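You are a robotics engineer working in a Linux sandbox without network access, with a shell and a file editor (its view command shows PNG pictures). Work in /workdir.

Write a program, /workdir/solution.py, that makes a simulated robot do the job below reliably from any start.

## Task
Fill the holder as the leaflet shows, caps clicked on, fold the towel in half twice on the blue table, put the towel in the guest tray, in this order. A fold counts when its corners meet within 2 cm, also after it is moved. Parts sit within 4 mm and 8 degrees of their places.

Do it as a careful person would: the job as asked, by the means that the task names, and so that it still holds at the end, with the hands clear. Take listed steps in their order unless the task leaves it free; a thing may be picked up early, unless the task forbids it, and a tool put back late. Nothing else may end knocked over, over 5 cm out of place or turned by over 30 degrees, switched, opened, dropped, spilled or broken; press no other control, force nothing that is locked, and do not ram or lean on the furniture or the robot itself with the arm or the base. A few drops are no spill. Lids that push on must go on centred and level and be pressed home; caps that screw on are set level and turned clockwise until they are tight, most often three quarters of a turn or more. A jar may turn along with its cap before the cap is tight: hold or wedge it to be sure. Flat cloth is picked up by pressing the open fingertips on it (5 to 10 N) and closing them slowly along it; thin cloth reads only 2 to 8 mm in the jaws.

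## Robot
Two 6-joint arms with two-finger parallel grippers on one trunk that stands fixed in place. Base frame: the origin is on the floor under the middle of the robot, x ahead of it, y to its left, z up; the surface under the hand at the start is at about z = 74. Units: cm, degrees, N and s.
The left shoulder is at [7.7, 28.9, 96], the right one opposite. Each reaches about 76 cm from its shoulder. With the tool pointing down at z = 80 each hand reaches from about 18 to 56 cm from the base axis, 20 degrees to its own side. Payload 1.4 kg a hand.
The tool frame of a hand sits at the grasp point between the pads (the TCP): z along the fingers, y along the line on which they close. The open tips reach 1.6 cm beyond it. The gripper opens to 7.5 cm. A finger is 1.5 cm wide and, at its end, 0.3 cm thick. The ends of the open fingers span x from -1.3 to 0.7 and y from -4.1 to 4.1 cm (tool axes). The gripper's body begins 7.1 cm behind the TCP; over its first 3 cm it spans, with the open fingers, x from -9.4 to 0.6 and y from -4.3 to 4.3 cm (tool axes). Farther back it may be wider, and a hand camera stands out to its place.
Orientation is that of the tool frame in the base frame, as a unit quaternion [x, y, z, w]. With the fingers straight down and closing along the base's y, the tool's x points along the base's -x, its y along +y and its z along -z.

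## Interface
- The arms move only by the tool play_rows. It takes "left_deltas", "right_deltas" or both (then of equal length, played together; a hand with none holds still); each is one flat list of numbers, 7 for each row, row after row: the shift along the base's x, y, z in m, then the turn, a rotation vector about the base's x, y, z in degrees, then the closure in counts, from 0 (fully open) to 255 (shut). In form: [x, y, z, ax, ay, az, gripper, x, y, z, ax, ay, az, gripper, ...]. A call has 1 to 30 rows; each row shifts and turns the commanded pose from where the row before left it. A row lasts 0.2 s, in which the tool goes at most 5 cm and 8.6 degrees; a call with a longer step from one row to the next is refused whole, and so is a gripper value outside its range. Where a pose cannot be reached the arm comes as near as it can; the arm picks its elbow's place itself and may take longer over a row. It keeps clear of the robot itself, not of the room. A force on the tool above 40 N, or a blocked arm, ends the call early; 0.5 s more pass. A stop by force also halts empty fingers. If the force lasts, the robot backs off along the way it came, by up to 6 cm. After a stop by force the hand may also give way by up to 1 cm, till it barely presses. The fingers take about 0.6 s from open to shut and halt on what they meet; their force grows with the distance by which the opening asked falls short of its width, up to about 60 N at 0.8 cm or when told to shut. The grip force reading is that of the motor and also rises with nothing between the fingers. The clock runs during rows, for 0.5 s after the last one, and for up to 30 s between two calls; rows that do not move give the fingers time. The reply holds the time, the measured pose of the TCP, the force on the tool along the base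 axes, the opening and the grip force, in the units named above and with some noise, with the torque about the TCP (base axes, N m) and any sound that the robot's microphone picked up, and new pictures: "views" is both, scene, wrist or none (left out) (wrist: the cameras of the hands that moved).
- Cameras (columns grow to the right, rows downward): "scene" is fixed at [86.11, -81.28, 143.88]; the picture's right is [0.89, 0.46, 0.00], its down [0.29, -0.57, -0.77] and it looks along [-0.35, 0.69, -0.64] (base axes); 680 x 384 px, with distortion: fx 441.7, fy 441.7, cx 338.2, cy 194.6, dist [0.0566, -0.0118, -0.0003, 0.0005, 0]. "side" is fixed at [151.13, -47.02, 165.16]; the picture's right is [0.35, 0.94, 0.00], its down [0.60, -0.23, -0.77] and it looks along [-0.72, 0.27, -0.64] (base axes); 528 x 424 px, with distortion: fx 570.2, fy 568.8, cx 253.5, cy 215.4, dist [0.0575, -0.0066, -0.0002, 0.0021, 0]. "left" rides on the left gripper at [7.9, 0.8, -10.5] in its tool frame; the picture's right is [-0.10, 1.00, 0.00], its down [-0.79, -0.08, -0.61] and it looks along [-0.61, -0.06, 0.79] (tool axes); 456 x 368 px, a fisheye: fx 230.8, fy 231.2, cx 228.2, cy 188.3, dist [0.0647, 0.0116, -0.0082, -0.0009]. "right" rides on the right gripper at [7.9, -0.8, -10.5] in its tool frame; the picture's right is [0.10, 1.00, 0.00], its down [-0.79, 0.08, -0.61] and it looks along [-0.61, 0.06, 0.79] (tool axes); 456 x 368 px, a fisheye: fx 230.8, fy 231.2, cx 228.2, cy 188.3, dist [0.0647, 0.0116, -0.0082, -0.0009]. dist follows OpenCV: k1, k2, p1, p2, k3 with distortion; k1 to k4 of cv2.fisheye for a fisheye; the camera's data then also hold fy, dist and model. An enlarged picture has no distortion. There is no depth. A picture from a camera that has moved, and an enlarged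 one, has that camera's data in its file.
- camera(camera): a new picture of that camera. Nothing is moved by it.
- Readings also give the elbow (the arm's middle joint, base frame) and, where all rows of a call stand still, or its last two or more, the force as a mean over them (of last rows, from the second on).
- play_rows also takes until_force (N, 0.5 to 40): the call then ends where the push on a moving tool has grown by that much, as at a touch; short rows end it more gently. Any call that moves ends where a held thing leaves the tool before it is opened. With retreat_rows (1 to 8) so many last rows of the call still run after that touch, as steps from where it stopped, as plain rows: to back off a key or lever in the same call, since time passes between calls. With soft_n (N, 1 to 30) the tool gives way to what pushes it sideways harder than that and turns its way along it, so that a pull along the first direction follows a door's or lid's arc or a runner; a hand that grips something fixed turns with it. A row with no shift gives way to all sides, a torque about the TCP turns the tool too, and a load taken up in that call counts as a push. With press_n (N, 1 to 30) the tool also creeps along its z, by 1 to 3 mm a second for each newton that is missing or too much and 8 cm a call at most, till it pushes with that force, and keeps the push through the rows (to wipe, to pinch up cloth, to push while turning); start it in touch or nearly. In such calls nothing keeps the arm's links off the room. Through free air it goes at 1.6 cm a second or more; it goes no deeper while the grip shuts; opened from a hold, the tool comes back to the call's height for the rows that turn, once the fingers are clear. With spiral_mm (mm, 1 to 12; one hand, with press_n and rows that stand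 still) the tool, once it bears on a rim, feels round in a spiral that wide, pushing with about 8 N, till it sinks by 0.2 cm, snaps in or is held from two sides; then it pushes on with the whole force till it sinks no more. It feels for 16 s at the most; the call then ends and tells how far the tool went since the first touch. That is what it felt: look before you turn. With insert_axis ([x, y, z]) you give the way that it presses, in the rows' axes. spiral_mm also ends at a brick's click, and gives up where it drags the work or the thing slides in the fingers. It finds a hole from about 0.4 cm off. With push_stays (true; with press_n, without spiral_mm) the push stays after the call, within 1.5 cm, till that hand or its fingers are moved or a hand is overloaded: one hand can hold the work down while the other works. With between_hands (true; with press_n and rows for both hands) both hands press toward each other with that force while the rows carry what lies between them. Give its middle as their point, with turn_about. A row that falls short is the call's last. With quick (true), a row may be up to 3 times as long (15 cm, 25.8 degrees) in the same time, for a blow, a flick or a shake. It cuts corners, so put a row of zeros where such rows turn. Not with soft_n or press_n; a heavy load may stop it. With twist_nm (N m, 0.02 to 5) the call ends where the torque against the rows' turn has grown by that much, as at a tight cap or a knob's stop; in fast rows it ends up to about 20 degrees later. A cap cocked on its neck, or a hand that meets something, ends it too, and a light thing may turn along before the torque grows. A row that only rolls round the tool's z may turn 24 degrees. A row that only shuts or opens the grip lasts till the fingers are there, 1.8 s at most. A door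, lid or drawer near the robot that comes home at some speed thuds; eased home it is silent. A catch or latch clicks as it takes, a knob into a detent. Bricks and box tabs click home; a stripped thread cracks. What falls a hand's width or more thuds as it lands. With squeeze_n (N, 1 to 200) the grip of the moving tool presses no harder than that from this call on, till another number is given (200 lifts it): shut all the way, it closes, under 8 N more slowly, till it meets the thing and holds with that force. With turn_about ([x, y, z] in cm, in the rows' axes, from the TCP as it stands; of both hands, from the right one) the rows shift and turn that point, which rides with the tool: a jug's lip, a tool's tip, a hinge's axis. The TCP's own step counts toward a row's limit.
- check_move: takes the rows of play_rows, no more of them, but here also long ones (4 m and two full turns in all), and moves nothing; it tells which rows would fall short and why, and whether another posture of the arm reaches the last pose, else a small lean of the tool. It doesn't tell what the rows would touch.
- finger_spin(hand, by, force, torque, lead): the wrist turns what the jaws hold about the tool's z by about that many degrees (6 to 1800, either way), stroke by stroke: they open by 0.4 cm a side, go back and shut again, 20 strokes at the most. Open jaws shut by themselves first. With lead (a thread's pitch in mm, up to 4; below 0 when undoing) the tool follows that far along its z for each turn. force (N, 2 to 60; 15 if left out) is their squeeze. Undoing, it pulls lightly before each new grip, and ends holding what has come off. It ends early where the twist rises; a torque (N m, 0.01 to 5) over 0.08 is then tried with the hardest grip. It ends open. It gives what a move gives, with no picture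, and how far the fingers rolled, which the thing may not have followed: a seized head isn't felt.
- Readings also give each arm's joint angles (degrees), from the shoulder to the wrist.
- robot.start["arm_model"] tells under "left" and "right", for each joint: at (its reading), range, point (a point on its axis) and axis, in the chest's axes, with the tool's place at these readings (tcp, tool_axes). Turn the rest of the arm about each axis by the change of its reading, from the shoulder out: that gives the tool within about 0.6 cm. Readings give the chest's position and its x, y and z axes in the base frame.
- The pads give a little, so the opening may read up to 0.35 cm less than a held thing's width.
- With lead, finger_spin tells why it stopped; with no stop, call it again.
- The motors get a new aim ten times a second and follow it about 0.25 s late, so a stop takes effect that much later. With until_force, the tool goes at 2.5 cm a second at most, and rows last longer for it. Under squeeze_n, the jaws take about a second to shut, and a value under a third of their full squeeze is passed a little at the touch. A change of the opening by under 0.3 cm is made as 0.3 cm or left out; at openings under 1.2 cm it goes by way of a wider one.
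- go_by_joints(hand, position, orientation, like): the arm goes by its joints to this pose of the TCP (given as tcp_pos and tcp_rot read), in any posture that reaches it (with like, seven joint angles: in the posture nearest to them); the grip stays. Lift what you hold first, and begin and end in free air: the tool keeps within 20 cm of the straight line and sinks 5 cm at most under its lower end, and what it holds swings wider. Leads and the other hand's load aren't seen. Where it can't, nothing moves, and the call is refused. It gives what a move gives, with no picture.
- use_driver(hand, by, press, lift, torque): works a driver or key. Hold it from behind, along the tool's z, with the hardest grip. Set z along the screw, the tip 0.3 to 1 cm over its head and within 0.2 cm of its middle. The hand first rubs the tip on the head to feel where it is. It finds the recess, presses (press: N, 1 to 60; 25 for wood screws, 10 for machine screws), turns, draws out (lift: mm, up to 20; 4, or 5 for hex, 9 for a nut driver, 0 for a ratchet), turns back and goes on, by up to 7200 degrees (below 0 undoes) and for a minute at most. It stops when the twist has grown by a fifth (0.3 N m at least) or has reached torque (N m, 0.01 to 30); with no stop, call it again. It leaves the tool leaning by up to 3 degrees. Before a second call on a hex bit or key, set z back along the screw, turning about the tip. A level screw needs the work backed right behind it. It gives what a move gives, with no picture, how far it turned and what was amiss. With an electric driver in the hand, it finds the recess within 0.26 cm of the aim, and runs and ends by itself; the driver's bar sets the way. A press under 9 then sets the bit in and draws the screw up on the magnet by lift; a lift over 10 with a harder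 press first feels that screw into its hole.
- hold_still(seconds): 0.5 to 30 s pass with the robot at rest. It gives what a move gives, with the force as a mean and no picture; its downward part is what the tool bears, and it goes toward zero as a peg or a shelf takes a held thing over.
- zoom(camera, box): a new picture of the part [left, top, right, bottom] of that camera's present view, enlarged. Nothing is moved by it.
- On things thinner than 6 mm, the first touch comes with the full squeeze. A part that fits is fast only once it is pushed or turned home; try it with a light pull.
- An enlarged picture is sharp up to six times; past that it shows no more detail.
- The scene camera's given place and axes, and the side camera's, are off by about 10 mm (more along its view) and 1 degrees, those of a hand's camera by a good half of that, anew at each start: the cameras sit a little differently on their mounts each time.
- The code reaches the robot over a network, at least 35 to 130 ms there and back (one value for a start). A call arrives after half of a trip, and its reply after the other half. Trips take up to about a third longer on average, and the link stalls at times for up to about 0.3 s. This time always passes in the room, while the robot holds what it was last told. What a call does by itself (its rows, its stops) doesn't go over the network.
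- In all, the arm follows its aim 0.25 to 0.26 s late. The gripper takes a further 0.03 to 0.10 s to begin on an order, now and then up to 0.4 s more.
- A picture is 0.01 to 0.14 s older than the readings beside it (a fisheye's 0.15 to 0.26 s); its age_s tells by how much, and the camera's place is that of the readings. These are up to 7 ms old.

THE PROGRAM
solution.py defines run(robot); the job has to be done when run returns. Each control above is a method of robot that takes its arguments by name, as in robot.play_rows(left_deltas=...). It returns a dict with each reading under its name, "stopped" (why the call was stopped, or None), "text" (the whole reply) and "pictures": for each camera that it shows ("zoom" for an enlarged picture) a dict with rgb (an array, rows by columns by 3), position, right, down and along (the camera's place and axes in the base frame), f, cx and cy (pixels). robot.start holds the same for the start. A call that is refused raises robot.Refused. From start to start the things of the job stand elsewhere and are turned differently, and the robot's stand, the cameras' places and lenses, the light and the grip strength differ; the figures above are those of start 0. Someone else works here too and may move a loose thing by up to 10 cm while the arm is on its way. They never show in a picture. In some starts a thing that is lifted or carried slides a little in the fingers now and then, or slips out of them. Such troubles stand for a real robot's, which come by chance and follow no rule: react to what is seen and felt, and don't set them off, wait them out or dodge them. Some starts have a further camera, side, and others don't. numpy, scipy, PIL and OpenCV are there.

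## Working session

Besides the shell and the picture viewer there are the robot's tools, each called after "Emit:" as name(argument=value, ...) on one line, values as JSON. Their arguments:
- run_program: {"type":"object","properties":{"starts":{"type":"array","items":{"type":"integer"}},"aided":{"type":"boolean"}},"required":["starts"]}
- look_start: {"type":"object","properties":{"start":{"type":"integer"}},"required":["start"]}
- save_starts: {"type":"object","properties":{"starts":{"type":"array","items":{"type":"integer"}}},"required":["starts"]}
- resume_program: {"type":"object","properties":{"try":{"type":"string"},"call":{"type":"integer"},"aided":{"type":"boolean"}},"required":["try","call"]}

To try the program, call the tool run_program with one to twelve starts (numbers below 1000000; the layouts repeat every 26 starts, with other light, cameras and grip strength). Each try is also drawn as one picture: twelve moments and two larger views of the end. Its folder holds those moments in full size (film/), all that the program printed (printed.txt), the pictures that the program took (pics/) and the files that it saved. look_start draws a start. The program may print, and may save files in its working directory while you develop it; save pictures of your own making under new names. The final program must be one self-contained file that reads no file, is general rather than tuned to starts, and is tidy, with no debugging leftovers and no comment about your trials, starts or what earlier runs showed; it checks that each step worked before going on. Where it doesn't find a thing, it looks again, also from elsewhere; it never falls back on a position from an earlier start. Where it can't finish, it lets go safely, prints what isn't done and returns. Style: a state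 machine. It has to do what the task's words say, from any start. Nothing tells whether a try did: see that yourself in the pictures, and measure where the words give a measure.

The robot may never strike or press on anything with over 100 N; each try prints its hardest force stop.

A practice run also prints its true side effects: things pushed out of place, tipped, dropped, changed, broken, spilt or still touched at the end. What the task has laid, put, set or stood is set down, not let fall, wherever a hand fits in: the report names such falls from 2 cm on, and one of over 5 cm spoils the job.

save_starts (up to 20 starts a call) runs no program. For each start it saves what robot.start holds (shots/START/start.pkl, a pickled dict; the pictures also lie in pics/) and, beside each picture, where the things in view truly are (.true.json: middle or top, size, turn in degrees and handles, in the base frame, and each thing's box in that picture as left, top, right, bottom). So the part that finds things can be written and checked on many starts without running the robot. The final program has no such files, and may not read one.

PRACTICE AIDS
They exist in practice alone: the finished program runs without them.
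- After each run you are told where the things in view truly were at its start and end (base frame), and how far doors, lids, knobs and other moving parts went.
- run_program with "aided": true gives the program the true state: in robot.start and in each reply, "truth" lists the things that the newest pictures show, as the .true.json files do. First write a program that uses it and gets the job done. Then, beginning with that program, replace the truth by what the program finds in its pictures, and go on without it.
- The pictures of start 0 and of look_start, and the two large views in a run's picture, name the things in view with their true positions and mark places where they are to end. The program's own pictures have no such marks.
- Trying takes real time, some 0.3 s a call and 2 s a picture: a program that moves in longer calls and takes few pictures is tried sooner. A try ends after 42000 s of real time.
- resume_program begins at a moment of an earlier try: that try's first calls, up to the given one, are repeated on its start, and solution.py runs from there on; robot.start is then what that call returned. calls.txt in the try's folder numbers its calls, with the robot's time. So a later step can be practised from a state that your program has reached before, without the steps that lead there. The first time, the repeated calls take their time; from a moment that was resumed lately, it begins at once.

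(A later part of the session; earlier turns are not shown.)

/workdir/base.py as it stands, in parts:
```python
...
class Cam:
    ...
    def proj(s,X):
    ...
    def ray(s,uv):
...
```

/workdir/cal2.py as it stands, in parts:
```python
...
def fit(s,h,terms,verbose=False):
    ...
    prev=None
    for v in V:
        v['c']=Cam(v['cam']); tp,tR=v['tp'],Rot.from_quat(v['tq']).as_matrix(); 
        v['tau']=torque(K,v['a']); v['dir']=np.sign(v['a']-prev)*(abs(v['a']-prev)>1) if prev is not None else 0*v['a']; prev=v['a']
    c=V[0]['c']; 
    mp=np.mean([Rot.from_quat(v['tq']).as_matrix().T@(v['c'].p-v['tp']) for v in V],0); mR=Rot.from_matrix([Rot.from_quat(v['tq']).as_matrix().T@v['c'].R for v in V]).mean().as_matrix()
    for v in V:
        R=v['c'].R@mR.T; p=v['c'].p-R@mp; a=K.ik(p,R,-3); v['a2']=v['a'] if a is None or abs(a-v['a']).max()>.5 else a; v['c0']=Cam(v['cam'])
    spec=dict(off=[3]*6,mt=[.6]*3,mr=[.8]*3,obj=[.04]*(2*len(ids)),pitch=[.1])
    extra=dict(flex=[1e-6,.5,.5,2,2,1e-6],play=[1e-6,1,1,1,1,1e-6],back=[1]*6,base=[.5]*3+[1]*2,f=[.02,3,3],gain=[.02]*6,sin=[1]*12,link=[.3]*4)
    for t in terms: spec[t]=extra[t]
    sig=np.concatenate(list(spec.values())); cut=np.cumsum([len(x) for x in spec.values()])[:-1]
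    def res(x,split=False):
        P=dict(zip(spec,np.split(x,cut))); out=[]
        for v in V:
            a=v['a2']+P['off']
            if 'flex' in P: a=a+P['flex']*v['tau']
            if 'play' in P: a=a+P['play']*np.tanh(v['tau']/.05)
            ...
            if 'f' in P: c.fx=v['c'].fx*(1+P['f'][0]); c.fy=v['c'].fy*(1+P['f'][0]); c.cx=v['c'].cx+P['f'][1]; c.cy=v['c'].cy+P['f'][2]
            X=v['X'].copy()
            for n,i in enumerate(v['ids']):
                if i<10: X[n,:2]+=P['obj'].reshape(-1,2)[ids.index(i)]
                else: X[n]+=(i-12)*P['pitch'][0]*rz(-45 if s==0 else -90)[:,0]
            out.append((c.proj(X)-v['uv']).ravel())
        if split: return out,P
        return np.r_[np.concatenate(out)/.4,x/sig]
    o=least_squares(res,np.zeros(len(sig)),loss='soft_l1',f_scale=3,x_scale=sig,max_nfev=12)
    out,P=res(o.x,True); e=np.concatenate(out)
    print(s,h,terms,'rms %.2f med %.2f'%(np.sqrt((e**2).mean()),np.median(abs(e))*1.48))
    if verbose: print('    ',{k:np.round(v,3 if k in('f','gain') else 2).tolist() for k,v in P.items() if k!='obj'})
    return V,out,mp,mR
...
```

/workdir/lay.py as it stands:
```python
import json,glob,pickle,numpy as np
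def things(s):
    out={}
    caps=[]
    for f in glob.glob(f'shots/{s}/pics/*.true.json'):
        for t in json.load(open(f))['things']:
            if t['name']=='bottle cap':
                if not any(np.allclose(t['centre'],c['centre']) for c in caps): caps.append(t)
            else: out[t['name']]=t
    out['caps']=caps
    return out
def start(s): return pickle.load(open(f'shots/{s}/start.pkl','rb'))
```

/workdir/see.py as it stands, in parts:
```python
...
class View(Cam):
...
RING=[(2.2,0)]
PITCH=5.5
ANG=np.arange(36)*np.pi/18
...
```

```bash
cd /workdir; sed -i 's/base=\[.5\]\*3+\[1\]\*2/base=[2]*3+[2]*2/; s/max_nfev=12/max_nfev=25/; s/off=\[3\]\*6,mt=\[.6\]\*3,mr=\[.8\]\*3/off=[4]*6,mt=[1.5]*3,mr=[2]*3/' cal2.py; python3 -c "
from cal2 import *
for s in(0,1,6,18):
  for h in('left','right'):
    for t in (['base'],['base','flex']):
        V,out,mp,mR=fit(s,h,t,True)
    print(len(V),mp,[round(float(np.sqrt((o**2).mean())),1) for o in out])
"
```

```text
0 left ['base'] rms 0.45 med 0.40
     {'off': [0.35, 1.88, -0.81, 0.64, -1.67, 5.06], 'mt': [0.63, 0.12, 0.35], 'mr': [-0.41, 0.28, -1.22], 'pitch': [0.1], 'base': [0.13, 0.64, -0.44, -0.29, -1.28]}
0 left ['base', 'flex'] rms 0.40 med 0.37
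     {'off': [0.4, 0.43, -0.18, 0.34, -1.66, 5.03], 'mt': [0.64, 0.11, 0.85], 'mr': [-0.37, 0.3, -1.21], 'pitch': [0.1], 'base': [0.17, 0.58, -0.05, 0.02, -0.93], 'flex': [-0.0, 0.06, -0.01, 0.65, 0.7, 0.0]}
23 [  7.9    0.9  -10.65] [0.5, 0.4, 0.3, 0.3, 0.8, 0.2, 0.3, 0.3, 0.2, 0.4, 0.3, 0.4, 0.4, 0.4, 0.9, 0.4, 0.7, 0.2, 0.3, 0.3, 0.2, 0.3, 0.3]
0 right ['base'] rms 0.43 med 0.40
     {'off': [0.13, 1.31, -0.31, 2.83, -1.42, 1.7], 'mt': [0.39, -0.43, -0.52], 'mr': [-0.27, -0.13, -0.27], 'pitch': [0.1], 'base': [0.97, 0.22, -0.66, 0.05, -1.12]}
0 right ['base', 'flex'] rms 0.39 med 0.38
     {'off': [-0.2, 1.33, -0.34, 3.03, -1.42, 1.94], 'mt': [0.44, -0.39, -0.22], 'mr': [-0.3, -0.25, -0.34], 'pitch': [0.09], 'base': [0.86, 0.45, -0.45, 0.3, -1.32], 'flex': [0.0, -0.0, 0.08, -0.49, 1.18, 0.0]}
12 [  7.9   -0.83 -10.43] [0.2, 0.5, 0.2, 0.3, 0.5, 0.3, 0.6, 0.3, 0.6, 0.2, 0.3, 0.5]
1 left ['base'] rms 0.48 med 0.46
     {'off': [0.24, 0.82, -0.14, 1.18, -1.31, 1.58], 'mt': [0.95, 0.05, -1.01], 'mr': [-0.06, -0.58, -0.38], 'pitch': [0.1], 'base': [0.36, 0.35, -0.62, 0.29, -0.76]}
1 left ['base', 'flex'] rms 0.42 med 0.40
     {'off': [0.34, -0.47, -0.89, 1.42, -1.2, 1.49], 'mt': [0.96, 0.04, -0.46], 'mr': [0.01, -0.63, -0.36], 'pitch': [0.09], 'base': [0.48, 0.25, -0.37, 0.23, -0.56], 'flex': [-0.0, 0.08, 0.19, 0.65, 1.18, 0.0]}
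26 [  7.9    0.9  -10.65] [0.3, 0.3, 0.3, 0.3, 0.4, 0.5, 0.4, 0.4, 0.3, 0.5, 0.4, 0.5, 0.2, 0.4, 0.3, 0.4, 0.5, 0.6, 0.4, 0.4, 0.3, 0.6, 0.6, 0.5, 0.2, 0.2]
1 right ['base'] rms 0.44 med 0.40
     {'off': [-0.36, 0.26, 0.27, -1.61, 1.23, -1.85], 'mt': [0.19, 0.14, 0.24], 'mr': [0.18, -0.66, 0.4], 'pitch': [0.11], 'base': [-0.76, -0.22, 0.04, -0.43, -0.7]}
1 right ['base', 'flex'] rms 0.40 med 0.30
     {'off': [-0.34, -1.14, 1.53, -1.21, 1.23, -1.81], 'mt': [0.12, 0.14, 0.41], 'mr': [0.14, -0.59, 0.39], 'pitch': [0.08], 'base': [-0.54, -0.18, -0.4, -0.38, -0.61], 'flex': [0.0, 0.07, -0.25, 0.63, 0.34, 0.0]}
13 [  7.9   -0.83 -10.43] [0.4, 0.3, 0.3, 0.2, 0.5, 0.4, 0.2, 0.6, 0.2, 0.4, 0.3, 0.3, 0.6]
6 left ['base'] rms 0.71 med 0.55
     {'off': [1.8, 0.92, -0.8, -5.17, -4.36, -0.93], 'mt': [1.14, -0.13, -2.07], 'mr': [-0.38, 0.71, 0.31], 'pitch': [0.07], 'base': [-2.24, -0.05, -0.08, 0.47, -0.26]}
6 left ['base', 'flex'] rms 0.68 med 0.48
     {'off': [1.6, 0.99, 2.09, -5.46, -4.27, -0.77], 'mt': [1.14, 0.01, -2.87], 'mr': [-0.23, 0.65, 0.22], 'pitch': [0.07], 'base': [-2.05, -0.23, -0.59, 0.73, -0.22], 'flex': [0.0, -0.02, -0.51, -0.47, -1.32, -0.0]}
9 [  7.47   0.85 -10.07] [0.3, 0.5, 0.6, 0.3, 0.5, 0.3, 1.5, 0.7, 0.3]
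6 right ['base'] rms 0.58 med 0.46
     {'off': [0.03, 1.04, 0.29, -1.3, -0.28, 0.94], 'mt': [0.99, -0.08, -0.97], 'mr': [-0.21, -0.81, -0.23], 'pitch': [0.14], 'base': [-0.62, 0.19, 0.13, -0.16, -0.87]}
6 right ['base', 'flex'] rms 0.49 med 0.40
     {'off': [0.06, -0.43, -1.05, -0.49, -0.28, 0.96], 'mt': [0.98, -0.07, -1.12], 'mr': [-0.26, -0.85, -0.24], 'pitch': [0.12], 'base': [-0.2, 0.33, -0.39, -0.16, -0.64], 'flex': [0.0, 0.06, 0.35, -0.71, 0.06, 0.0]}
14 [  7.91  -0.84 -10.44] [0.5, 0.2, 0.5, 0.3, 1.0, 0.3, 0.2, 0.4, 0.3, 0.6, 0.6, 0.5, 0.8, 0.4]
18 left ['base'] rms 0.44 med 0.42
     {'off': [-0.21, 0.91, -0.02, -0.49, 0.38, 0.21], 'mt': [-0.46, 0.04, 0.61], 'mr': [-0.2, -0.62, -0.08], 'pitch': [0.1], 'base': [-0.13, 0.05, -0.3, 0.06, -0.75]}
18 left ['base', 'flex'] rms 0.42 med 0.41
     {'off': [-0.2, 0.43, -0.02, -0.46, 0.41, 0.2], 'mt': [-0.46, 0.05, 0.88], 'mr': [-0.15, -0.62, -0.08], 'pitch': [0.09], 'base': [-0.09, 0.03, -0.06, 0.08, -0.64], 'flex': [-0.0, 0.04, 0.02, 0.45, 0.59, 0.0]}
19 [  7.9    0.9  -10.65] [0.2, 0.3, 0.3, 0.3, 0.3, 0.3, 0.3, 0.5, 0.4, 0.4, 0.4, 0.5, 0.4, 0.3, 0.4, 0.3, 0.9, 0.5, 0.5]
18 right ['base'] rms 0.58 med 0.54
     {'off': [-0.19, 0.76, -0.74, 2.69, 0.76, 0.8], 'mt': [0.08, -0.49, 0.2], 'mr': [-0.23, -0.61, -0.02], 'pitch': [0.11], 'base': [0.75, -0.07, -0.51, -0.19, -0.44]}
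18 right ['base', 'flex'] rms 0.54 med 0.46
     {'off': [-0.15, -0.67, 0.29, 2.88, 0.77, 0.81], 'mt': [0.03, -0.5, 0.08], 'mr': [-0.27, -0.59, -0.01], 'pitch': [0.1], 'base': [1.03, 0.14, -0.88, -0.36, -0.22], 'flex': [0.0, 0.05, -0.1, 0.06, -0.09, 0.0]}
14 [  7.9   -0.84 -10.44] [0.5, 0.3, 0.3, 0.3, 0.3, 0.8, 0.5, 0.3, 0.7, 0.6, 0.8, 0.5, 0.8, 0.5]
```

```bash
cd /workdir
sed -i 's/^PITCH=5.5/PITCH=5.6/' see.py
cat >> see.py <<'E'
def fingertip(view,uv0,reach=26):
    """pixel of the very end of a dark finger that points up in the picture"""
    x0,y0=int(uv0[0])-reach,int(uv0[1])-reach
    if min(x0,y0)<0: return None
    k=4; lum=cv2.resize(view.im[y0:y0+3*reach,x0:x0+2*reach].max(-1),None,fx=k,fy=k,interpolation=cv2.INTER_CUBIC)
    lab=view.lab[y0:y0+3*reach,x0:x0+2*reach]; dark=lum<.6*view.ref[2]
    n,cc=cv2.connectedComponents(dark.astype(np.uint8)); ids=np.bincount(cc[-1],minlength=2)[1:]
    if not ids.any(): return None
    m=cc==ids.argmax()+1; top=np.nonzero(m.any(1))[0][0]
    if top<5*k: return None
    cx=int(np.nonzero(m[top])[0].mean()); win=np.s_[top-4*k:top+7*k,max(0,cx-7*k):cx+7*k]
    far=cv2.dilate(m.astype(np.uint8),np.ones((4*k+1,)*2,np.uint8))[win]==0; back=lum[win][far]
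    if far.sum()<50 or np.percentile(back,90)>1.25*np.percentile(back,10): return None
    level=(np.median(back)+np.median(lum[win][m[win]]))/2
    ys,xs=np.nonzero((lum[win]<level)&~far); near=ys<=ys.min()+2*k; w=np.bincount(ys[near]-ys.min())
    y=ys.min()+np.searchsorted(np.cumsum(w),k*k)
    return (np.array([xs[near].mean()+win[1].start,y+win[0].start])+.5)/k-.5+[x0,y0]
E
cat > t2.py <<'E'
from see import *
from lay import *
from scipy.optimize import least_squares
def meas(r,h):
    v=View(r['pictures'][h]); p,R=np.array(r[h+'_tcp_pos']),Rot.from_quat(r[h+'_tcp_rot']).as_matrix()
    uv=[fingertip(v,v.proj(p+R@[0,y,1.6])) for y in(-3.85,3.85)]
    return v,p,R,uv
def tri(v,p,R,uv):
    d=v.ray(np.array(uv))@R; c=R.T@(v.p-p)
    t=np.linalg.lstsq(np.c_[-d[0],d[1]],[0,7.7,0],rcond=None)[0]; 
    return c,c+(d[0]*t[0]+d[1]*t[1])/2,d[1]*t[1]-d[0]*t[0]
A=[]
for s in range(26):
    r=start(s)
    for h in('left','right'):
        v,p,R,uv=meas(r,h)
        if uv[0] is not None and uv[1] is not None: c,m,e=tri(v,p,R,uv); print(s,h,c,m,e); A.append(m)
print(np.mean(A,0),np.std(A,0),len(A))
for s in (0,1,6,18):
  for h in('left','right'):
    U=[[],[]]
    for r in pickle.load(open(f'runs/009_start{s}/log.pkl','rb')):
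        if r['hand']==h and r[h+'_finger_gap']>7.4:
            v,p,R,uv=meas(r,h)
            for i in(0,1):
                if uv[i] is not None: U[i].append(uv[i])
    print(s,h,[(len(u),np.median(u,0),np.median(abs(u-np.median(u,0)),0)*1.5) for u in U],tri(v,p,R,[np.median(u,0) for u in U]))
E
python3 t2.py
```

```text
0 left [  7.9    0.87 -10.63] [ 0.09 -0.35  0.48] [0.02 7.7  0.02]
1 left [  7.91   0.92 -10.64] [-0.09 -0.06  1.77] [0.04 7.7  0.03]
1 right [  7.91  -0.86 -10.41] [ 1.99 -0.76 -0.73] [-0.25  7.69 -0.15]
2 left [  7.93   0.88 -10.63] [ 0.59 -0.64  1.14] [-0.04  7.7  -0.02]
3 left [  7.9    0.9  -10.66] [ 0.55 -0.25  0.96] [-0.05  7.7  -0.03]
7 right [  7.92  -0.84 -10.42] [ 1.76 -0.16  0.2 ] [-0.02  7.7  -0.01]
9 left [  7.89   0.92 -10.65] [-0.28  0.24  1.6 ] [-0.07  7.7  -0.04]
9 right [  7.89  -0.85 -10.42] [ 0.64 -0.85  0.53] [0.  7.7 0. ]
10 right [  7.9   -0.85 -10.42] [ 0.66 -0.38  1.11] [0.02 7.7  0.01]
11 left [  7.89   0.93 -10.64] [0.42 0.6  1.89] [0.08 7.7  0.05]
12 right [  7.9   -0.84 -10.45] [ 0.13 -0.43  0.88] [-0.06  7.7  -0.04]
13 left [  7.91   0.89 -10.64] [ 0.61 -0.26  1.51] [-0.03  7.7  -0.02]
13 right [  7.91  -0.88 -10.43] [ 0.51 -0.15  2.15] [-0.03  7.7  -0.02]
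14 left [  7.92   0.9  -10.62] [0.96 0.53 1.45] [0.01 7.7  0.01]
15 right [  7.92  -0.8  -10.45] [ 0.77 -0.29  0.2 ] [-0.01  7.7  -0.01]
16 left [  7.89   0.9  -10.63] [ 0.44 -0.49  1.33] [0.07 7.7  0.04]
16 right [  7.92  -0.82 -10.42] [ 0.73 -0.05  1.88] [-0.04  7.7  -0.02]
17 left [  7.89   0.91 -10.64] [ 0.21 -0.    1.18] [0.08 7.7  0.05]
18 left [  7.86   0.88 -10.64] [ 1.27 -0.09  0.34] [-0.01  7.7  -0.01]
18 right [  7.92  -0.83 -10.46] [0.8  0.42 0.88] [-0.01  7.7  -0.  ]
19 left [  7.94   0.92 -10.64] [0.75 0.56 0.82] [-0.01  7.7  -0.01]
20 left [  7.93   0.9  -10.63] [ 0.62 -0.2   0.43] [-0.05  7.7  -0.04]
21 left [  7.91   0.87 -10.64] [0.75 0.59 0.86] [0.  7.7 0. ]
21 right [  7.9   -0.82 -10.43] [ 0.17 -0.19  1.58] [0.02 7.7  0.01]
23 left [  7.88   0.88 -10.65] [0.75 0.22 1.64] [-0.03  7.7  -0.02]
25 left [  7.91   0.93 -10.62] [1.37 0.46 0.89] [0.03 7.7  0.02]
[ 0.66 -0.08  1.04] [0.5  0.41 0.64] 26
0 left [(9, array([158.02, 184.12]), array([0.05, 0.  ])), (14, array([284.95, 173.38]), array([0.09, 0.  ]))] (array([  7.91,   0.91, -10.68]), array([ 0.13, -0.33,  0.44]), array([0.03, 7.7 , 0.02]))
0 right [(9, array([171.3 , 163.12]), array([0.14, 0.38])), (6, array([294.11, 173.62]), array([0.14, 0.19]))] (array([  7.9 ,  -0.81, -10.45]), array([0.34, 0.28, 1.44]), array([-0.01,  7.7 , -0.01]))
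1 left [(10, array([167.27, 175.12]), array([0.09, 0.  ])), (13, array([285.12, 164.38]), array([0.07, 0.  ]))] (array([  7.92,   0.89, -10.62]), array([-0.08, -0.09,  1.73]), array([0.06, 7.7 , 0.04]))
1 right [(4, array([165.35, 161.75]), array([0.08, 0.19])), (10, array([293.17, 172.25]), array([0.06, 0.19]))] (array([  7.91,  -0.84, -10.43]), array([ 0.67, -0.01,  1.03]), array([0.01, 7.7 , 0.  ]))
6 left [(14, array([172.98, 172.88]), array([0.13, 0.  ])), (12, array([288.19, 163.88]), array([0.2, 0. ]))] (array([  7.45,   0.87, -10.06]), array([-0.73,  0.16,  2.66]), array([-0.03,  7.7 , -0.02]))
6 right [(5, array([168.45, 161.88]), array([0.1, 0. ])), (9, array([285.68, 172.12]), array([0.02, 0.  ]))] (array([  7.9 ,  -0.85, -10.42]), array([-0.05, -0.13,  2.11]), array([-0.03,  7.7 , -0.02]))
18 left [(10, array([156.64, 167.88]), array([0.1, 0. ])), (12, array([291.54, 156.12]), array([0.11, 0.  ]))] (array([  7.9 ,   0.86, -10.66]), array([ 1.35, -0.06,  0.34]), array([-0. ,  7.7, -0. ]))
18 right [(6, array([172.01, 161.12]), array([0.14, 0.  ])), (10, array([300.88, 172.12]), array([0.05, 0.  ]))] (array([  7.88,  -0.84, -10.48]), array([0.79, 0.39, 0.87]), array([0.01, 7.7 , 0.  ]))
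```

```bash
cd /workdir; ls; cat hdr.py; cat base.py
```

```text
__pycache__
base.py
cal1.py
cal2.py
cal_obs.pkl
colstat.py
hdr.py
lay.py
mont.py
pics
runs
see.py
shots
solution.py
start0
t1.py
t2.py
tw.py
v
vw.py
import sys; sys.path.insert(0,'/workdir')
from base import *
import numpy as np, cv2, pickle, time
from scipy.spatial.transform import Rotation as Rot
np.set_printoptions(precision=2,suppress=True,linewidth=170)
UP=np.array([0,0,1.])
R0=np.diag([-1.,1,-1])
def rx(a):
    c,s=np.cos(np.radians(a)),np.sin(np.radians(a)); return np.array([[1,0,0],[0,c,-s],[0,s,c]])
def ry(a):
    c,s=np.cos(np.radians(a)),np.sin(np.radians(a)); return np.array([[c,0,s],[0,1,0],[-s,0,c]])
def rz(a):
    c,s=np.cos(np.radians(a)),np.sin(np.radians(a)); return np.array([[c,-s,0],[s,c,0],[0,0,1]])
def wrap(a): return (a+180)%360-180
def unit(v): return v/(np.linalg.norm(v)+1e-12)
def azim(v): return np.degrees(np.arctan2(v[1],v[0]))
def rotvec(R): return Rot.from_matrix(R).as_rotvec(degrees=True)
def rotm(v): return Rot.from_rotvec(v,degrees=True).as_matrix()
def tool(heading,tilt=0,roll=0):
    return rz(heading)@ry(-tilt)@rz(roll)@R0
FORE=np.hypot(24.5,6); FANG=np.degrees(np.arctan2(6,24.5))
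class Kin:
    def __init__(s,hand):
        s.sg=1 if hand=='left' else -1
        s.base=np.array([6,30*s.sg,96.])
        s.lo=np.array([-173 if s.sg>0 else -148,-88,-88,-178,-88,-118.])
        s.hi=np.array([148 if s.sg>0 else 173,118,85,-2,88,118.])
    def canon(s,q): return np.array([-s.sg*q[0],q[1],q[3]-90,q[4]-90,s.sg*(q[5]-90),s.sg*q[6]])
    def raw(s,a): return [-s.sg*a[0],a[1],0,a[2]+90,a[3]+90,s.sg*a[4]+90,s.sg*a[5]]
    def chain(s,a):
        R=rz(a[0]); p=s.base+R@[2,0,0]; out=[(s.base,R)]
        R=R@ry(a[1]); out.append((p,R)); p=p+R@[0,0,26.4]
        R=R@ry(a[2]); out.append((p,R)); p=p+R@[24.5,0,6]
        R=R@ry(a[3]); out.append((p,R)); p=p+R@[0,0,-7.4]
        R=R@rx(a[4]); out.append((p,R))
        R=R@rz(a[5]); out.append((p,R))
        R=R@R0; out.append((p+R@[4.4,0,16.63],R))
        return out
    def fk(s,a): return s.chain(a)[-1]
    def ik(s,p,R,margin=0):
        P=p-R@[4.4,0,16.63]-s.base
        a1=azim(P); M=rz(-a1)@R@R0
        a5=-np.degrees(np.arcsin(np.clip(M[1,2],-1,1)))
        ph=np.degrees(np.arctan2(M[0,2],M[2,2])); a6=np.degrees(np.arctan2(M[1,0],M[1,1]))
        r=np.hypot(P[0],P[1])-2+7.4*np.sin(np.radians(ph)); z=P[2]+7.4*np.cos(np.radians(ph))
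        d=np.hypot(r,z)
        c=(d*d-26.4**2-FORE**2)/(2*26.4*FORE)
        if abs(c)>=1: return None
        e=np.degrees(np.arccos(c))
        a2=np.degrees(np.arctan2(r,z))-np.degrees(np.arctan2(FORE*np.sin(np.radians(e)),26.4+FORE*c))
        a3=e-90+FANG
        a=np.array([a1,a2,a3,wrap(ph-a2-a3),a5,a6])
        if np.any(a<s.lo+margin) or np.any(a>s.hi-margin) or e<8+2*margin: return None
        return a
class Cam:
    def __init__(s,d):
        s.p=np.array(d['position'],float); R=np.c_[d['right'],d['down'],d['along']]
        u,_,vt=np.linalg.svd(R); s.R=u@vt
        s.fx=d['f']; s.fy=d.get('fy',d['f']); s.cx=d['cx']; s.cy=d['cy']
        s.dist=np.array(d['dist'],float) if d.get('dist') is not None else None
        s.fish=d.get('model')=='fisheye'; s.rgb=d.get('rgb')
        s.K=np.array([[s.fx,0,s.cx],[0,s.fy,s.cy],[0,0,1.]])
    def proj(s,X):
        X=np.asarray(X,float); c=(X-s.p)@s.R
        if s.fish:
            r=np.hypot(c[...,0],c[...,1])+1e-9; t=np.arctan2(r,c[...,2]); k=s.dist; t=np.minimum(t,1.5); t2=t*t
            m=t*(1+t2*(k[0]+t2*(k[1]+t2*(k[2]+t2*k[3]))))/r; x=c[...,0]*m; y=c[...,1]*m
        else:
            z=np.maximum(c[...,2],1e-3); x=c[...,0]/z; y=c[...,1]/z
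            if s.dist is not None:
                k=s.dist; r2=np.minimum(x*x+y*y,2); m=1+r2*(k[0]+r2*(k[1]+r2*k[4]))
                x,y=x*m+2*k[2]*x*y+k[3]*(r2+2*x*x),y*m+k[2]*(r2+2*y*y)+2*k[3]*x*y
        return np.stack([s.fx*x+s.cx,s.fy*y+s.cy],-1)
    def ray(s,uv):
        uv=np.asarray(uv,float); x=(uv[...,0]-s.cx)/s.fx; y=(uv[...,1]-s.cy)/s.fy
        if s.fish:
            r=np.hypot(x,y)+1e-9; t=r.copy(); k=s.dist
            for _ in range(8):
                t2=t*t; t=r/(1+t2*(k[0]+t2*(k[1]+t2*(k[2]+t2*k[3]))))
            c=np.stack([x/r*np.sin(t),y/r*np.sin(t),np.cos(t)],-1)
        else:
            if s.dist is not None:
                k=s.dist; x0,y0=x,y
                for _ in range(6):
                    r2=x*x+y*y; m=1+r2*(k[0]+r2*(k[1]+r2*k[4]))
                    x,y=(x0-2*k[2]*x*y-k[3]*(r2+2*x*x))/m,(y0-k[2]*(r2+2*y*y)-2*k[3]*x*y)/m
            c=np.stack([x,y,np.ones_like(x)],-1); c/=np.linalg.norm(c,axis=-1,keepdims=True)
        return c@s.R.T
    def onz(s,uv,z):
        d=s.ray(uv); return s.p+d*((z-s.p[2])/d[...,2])[...,None]
class Bot:
    def __init__(s,robot):
        s.robot=robot; s.r=dict(robot.start); s.kin={h:Kin(h) for h in('left','right')}
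        s.grip={h:float(np.clip((7.5-s.r[h+'_finger_gap'])/7.5*255,0,255)) if s.r[h+'_finger_force']<3 else 255. for h in s.kin}
        s.truth=s.r.get('truth')
    def take(s,r):
        s.r.update(r)
        if r.get('truth'): s.truth=r['truth']
        return r
    def pose(s,h): return np.array(s.r[h+'_tcp_pos']),Rot.from_quat(s.r[h+'_tcp_rot']).as_matrix()
    def q(s,h): return s.kin[h].canon(s.r[h+'_joint angles'])
    def gap(s,h): return s.r[h+'_finger_gap']
    def play(s,rows,**k):
        n=max(len(v) for v in rows.values()); r=None
        rows={h:list(v)+[[0]*6+[v[-1][6]]]*(n-len(v)) for h,v in rows.items()}
        for i in range(0,n,30):
            r=s.take(s.robot.play_rows(**{h+'_deltas':[float(x) for row in v[i:i+30] for x in row] for h,v in rows.items()},**k))
            for h,v in rows.items(): s.grip[h]=v[min(i+29,n-1)][6]
            if r['stopped']: print('STOP',r['stopped']); break
        return r
    def torows(s,h,poses):
        return [list((p1-p0)/100)+list(rotvec(R1@Rr.T))+[s.grip[h]] for (p0,Rr),(p1,R1) in zip(poses,poses[1:])]
    def line(s,h,pts,step=3,turn=7,n=None):
        p0,Ra=s.pose(h); poses=[(p0,Ra)]
        for p1,R1 in pts:
            p1=np.array(p1,float); R1=Ra if R1 is None else R1; v=rotvec(R1@Ra.T)
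            m=n or int(max(1,np.ceil(np.linalg.norm(p1-p0)/step),np.ceil(np.linalg.norm(v)/turn)))
            poses+=[(p0+(p1-p0)*i/m,rotm(v*i/m)@Ra) for i in range(1,m+1)]
            p0,Ra=p1,R1
        bad=[i for i,(p,R) in enumerate(poses) if s.kin[h].ik(p,R) is None]
        if bad: print('unreachable rows',h,bad,len(poses),poses[bad[0]][0])
        return s.torows(h,poses)
    def move(s,h,p,R=None,step=3,turn=7,**k):
        return s.play({h:s.line(h,[(p,R)],step,turn)},**k)
    def jrows(s,h,p,R,step=4.5,turn=8):
        K=s.kin[h]; a0=s.q(h); a1=K.ik(np.array(p,float),R)
        assert a1 is not None,('no ik',h,p)
        for n in range(1,200):
            poses=[K.fk(a0+(a1-a0)*i/n) for i in range(n+1)]; rows=s.torows(h,poses); a=np.array(rows)
            if np.linalg.norm(a[:,:3],axis=1).max()<step/100 and np.linalg.norm(a[:,3:6],axis=1).max()<turn: return rows
    def jmove(s,h,p,R,**k): return s.play({h:s.jrows(h,p,R)},**k)
    def shut(s,h,g,n=1,**k):
        g0=s.grip[h]
        return s.play({h:[[0]*6+[g0+(g-g0)*(i+1)/n] for i in range(n)]},**k)
    def pic(s,c):
        r=s.take(s.robot.camera(camera=c)); return Cam(r['pictures'][c])
    def zoom(s,c,box):
        r=s.take(s.robot.zoom(camera=c,box=[int(round(x)) for x in box])); return Cam(r['pictures']['zoom'])
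    def zoomat(s,c,X,rad):
        cam=Cam(s.r['pictures'][c]) if c in s.r['pictures'] else s.fixed[c]
        uv=cam.proj(X); k=rad*cam.fx/np.linalg.norm(X-cam.p)
        H,W=cam.rgb.shape[:2]
        return s.zoom(c,[max(0,uv[0]-k),max(0,uv[1]-k),min(W,uv[0]+k),min(H,uv[1]+k)])
    def thing(s,n): return next((t for t in s.truth if t['name']==n),None)
    def show(s,h,msg=''):
        p,R=s.pose(h); print(msg,h,'t',s.r['time_s'],p,'q',s.q(h).round(0),'F',s.r[h+'_wrist_force'],'gap',s.gap(h),s.r[h+'_finger_force'])
    def best(s,h,p,tilts=range(0,130,5),margin=4,roll=0):
        K=s.kin[h]; hd=azim(np.array(p)-K.base)
        for t in tilts:
            R=tool(hd,t,roll)
            if K.ik(np.array(p,float),R,margin) is not None: return R
```

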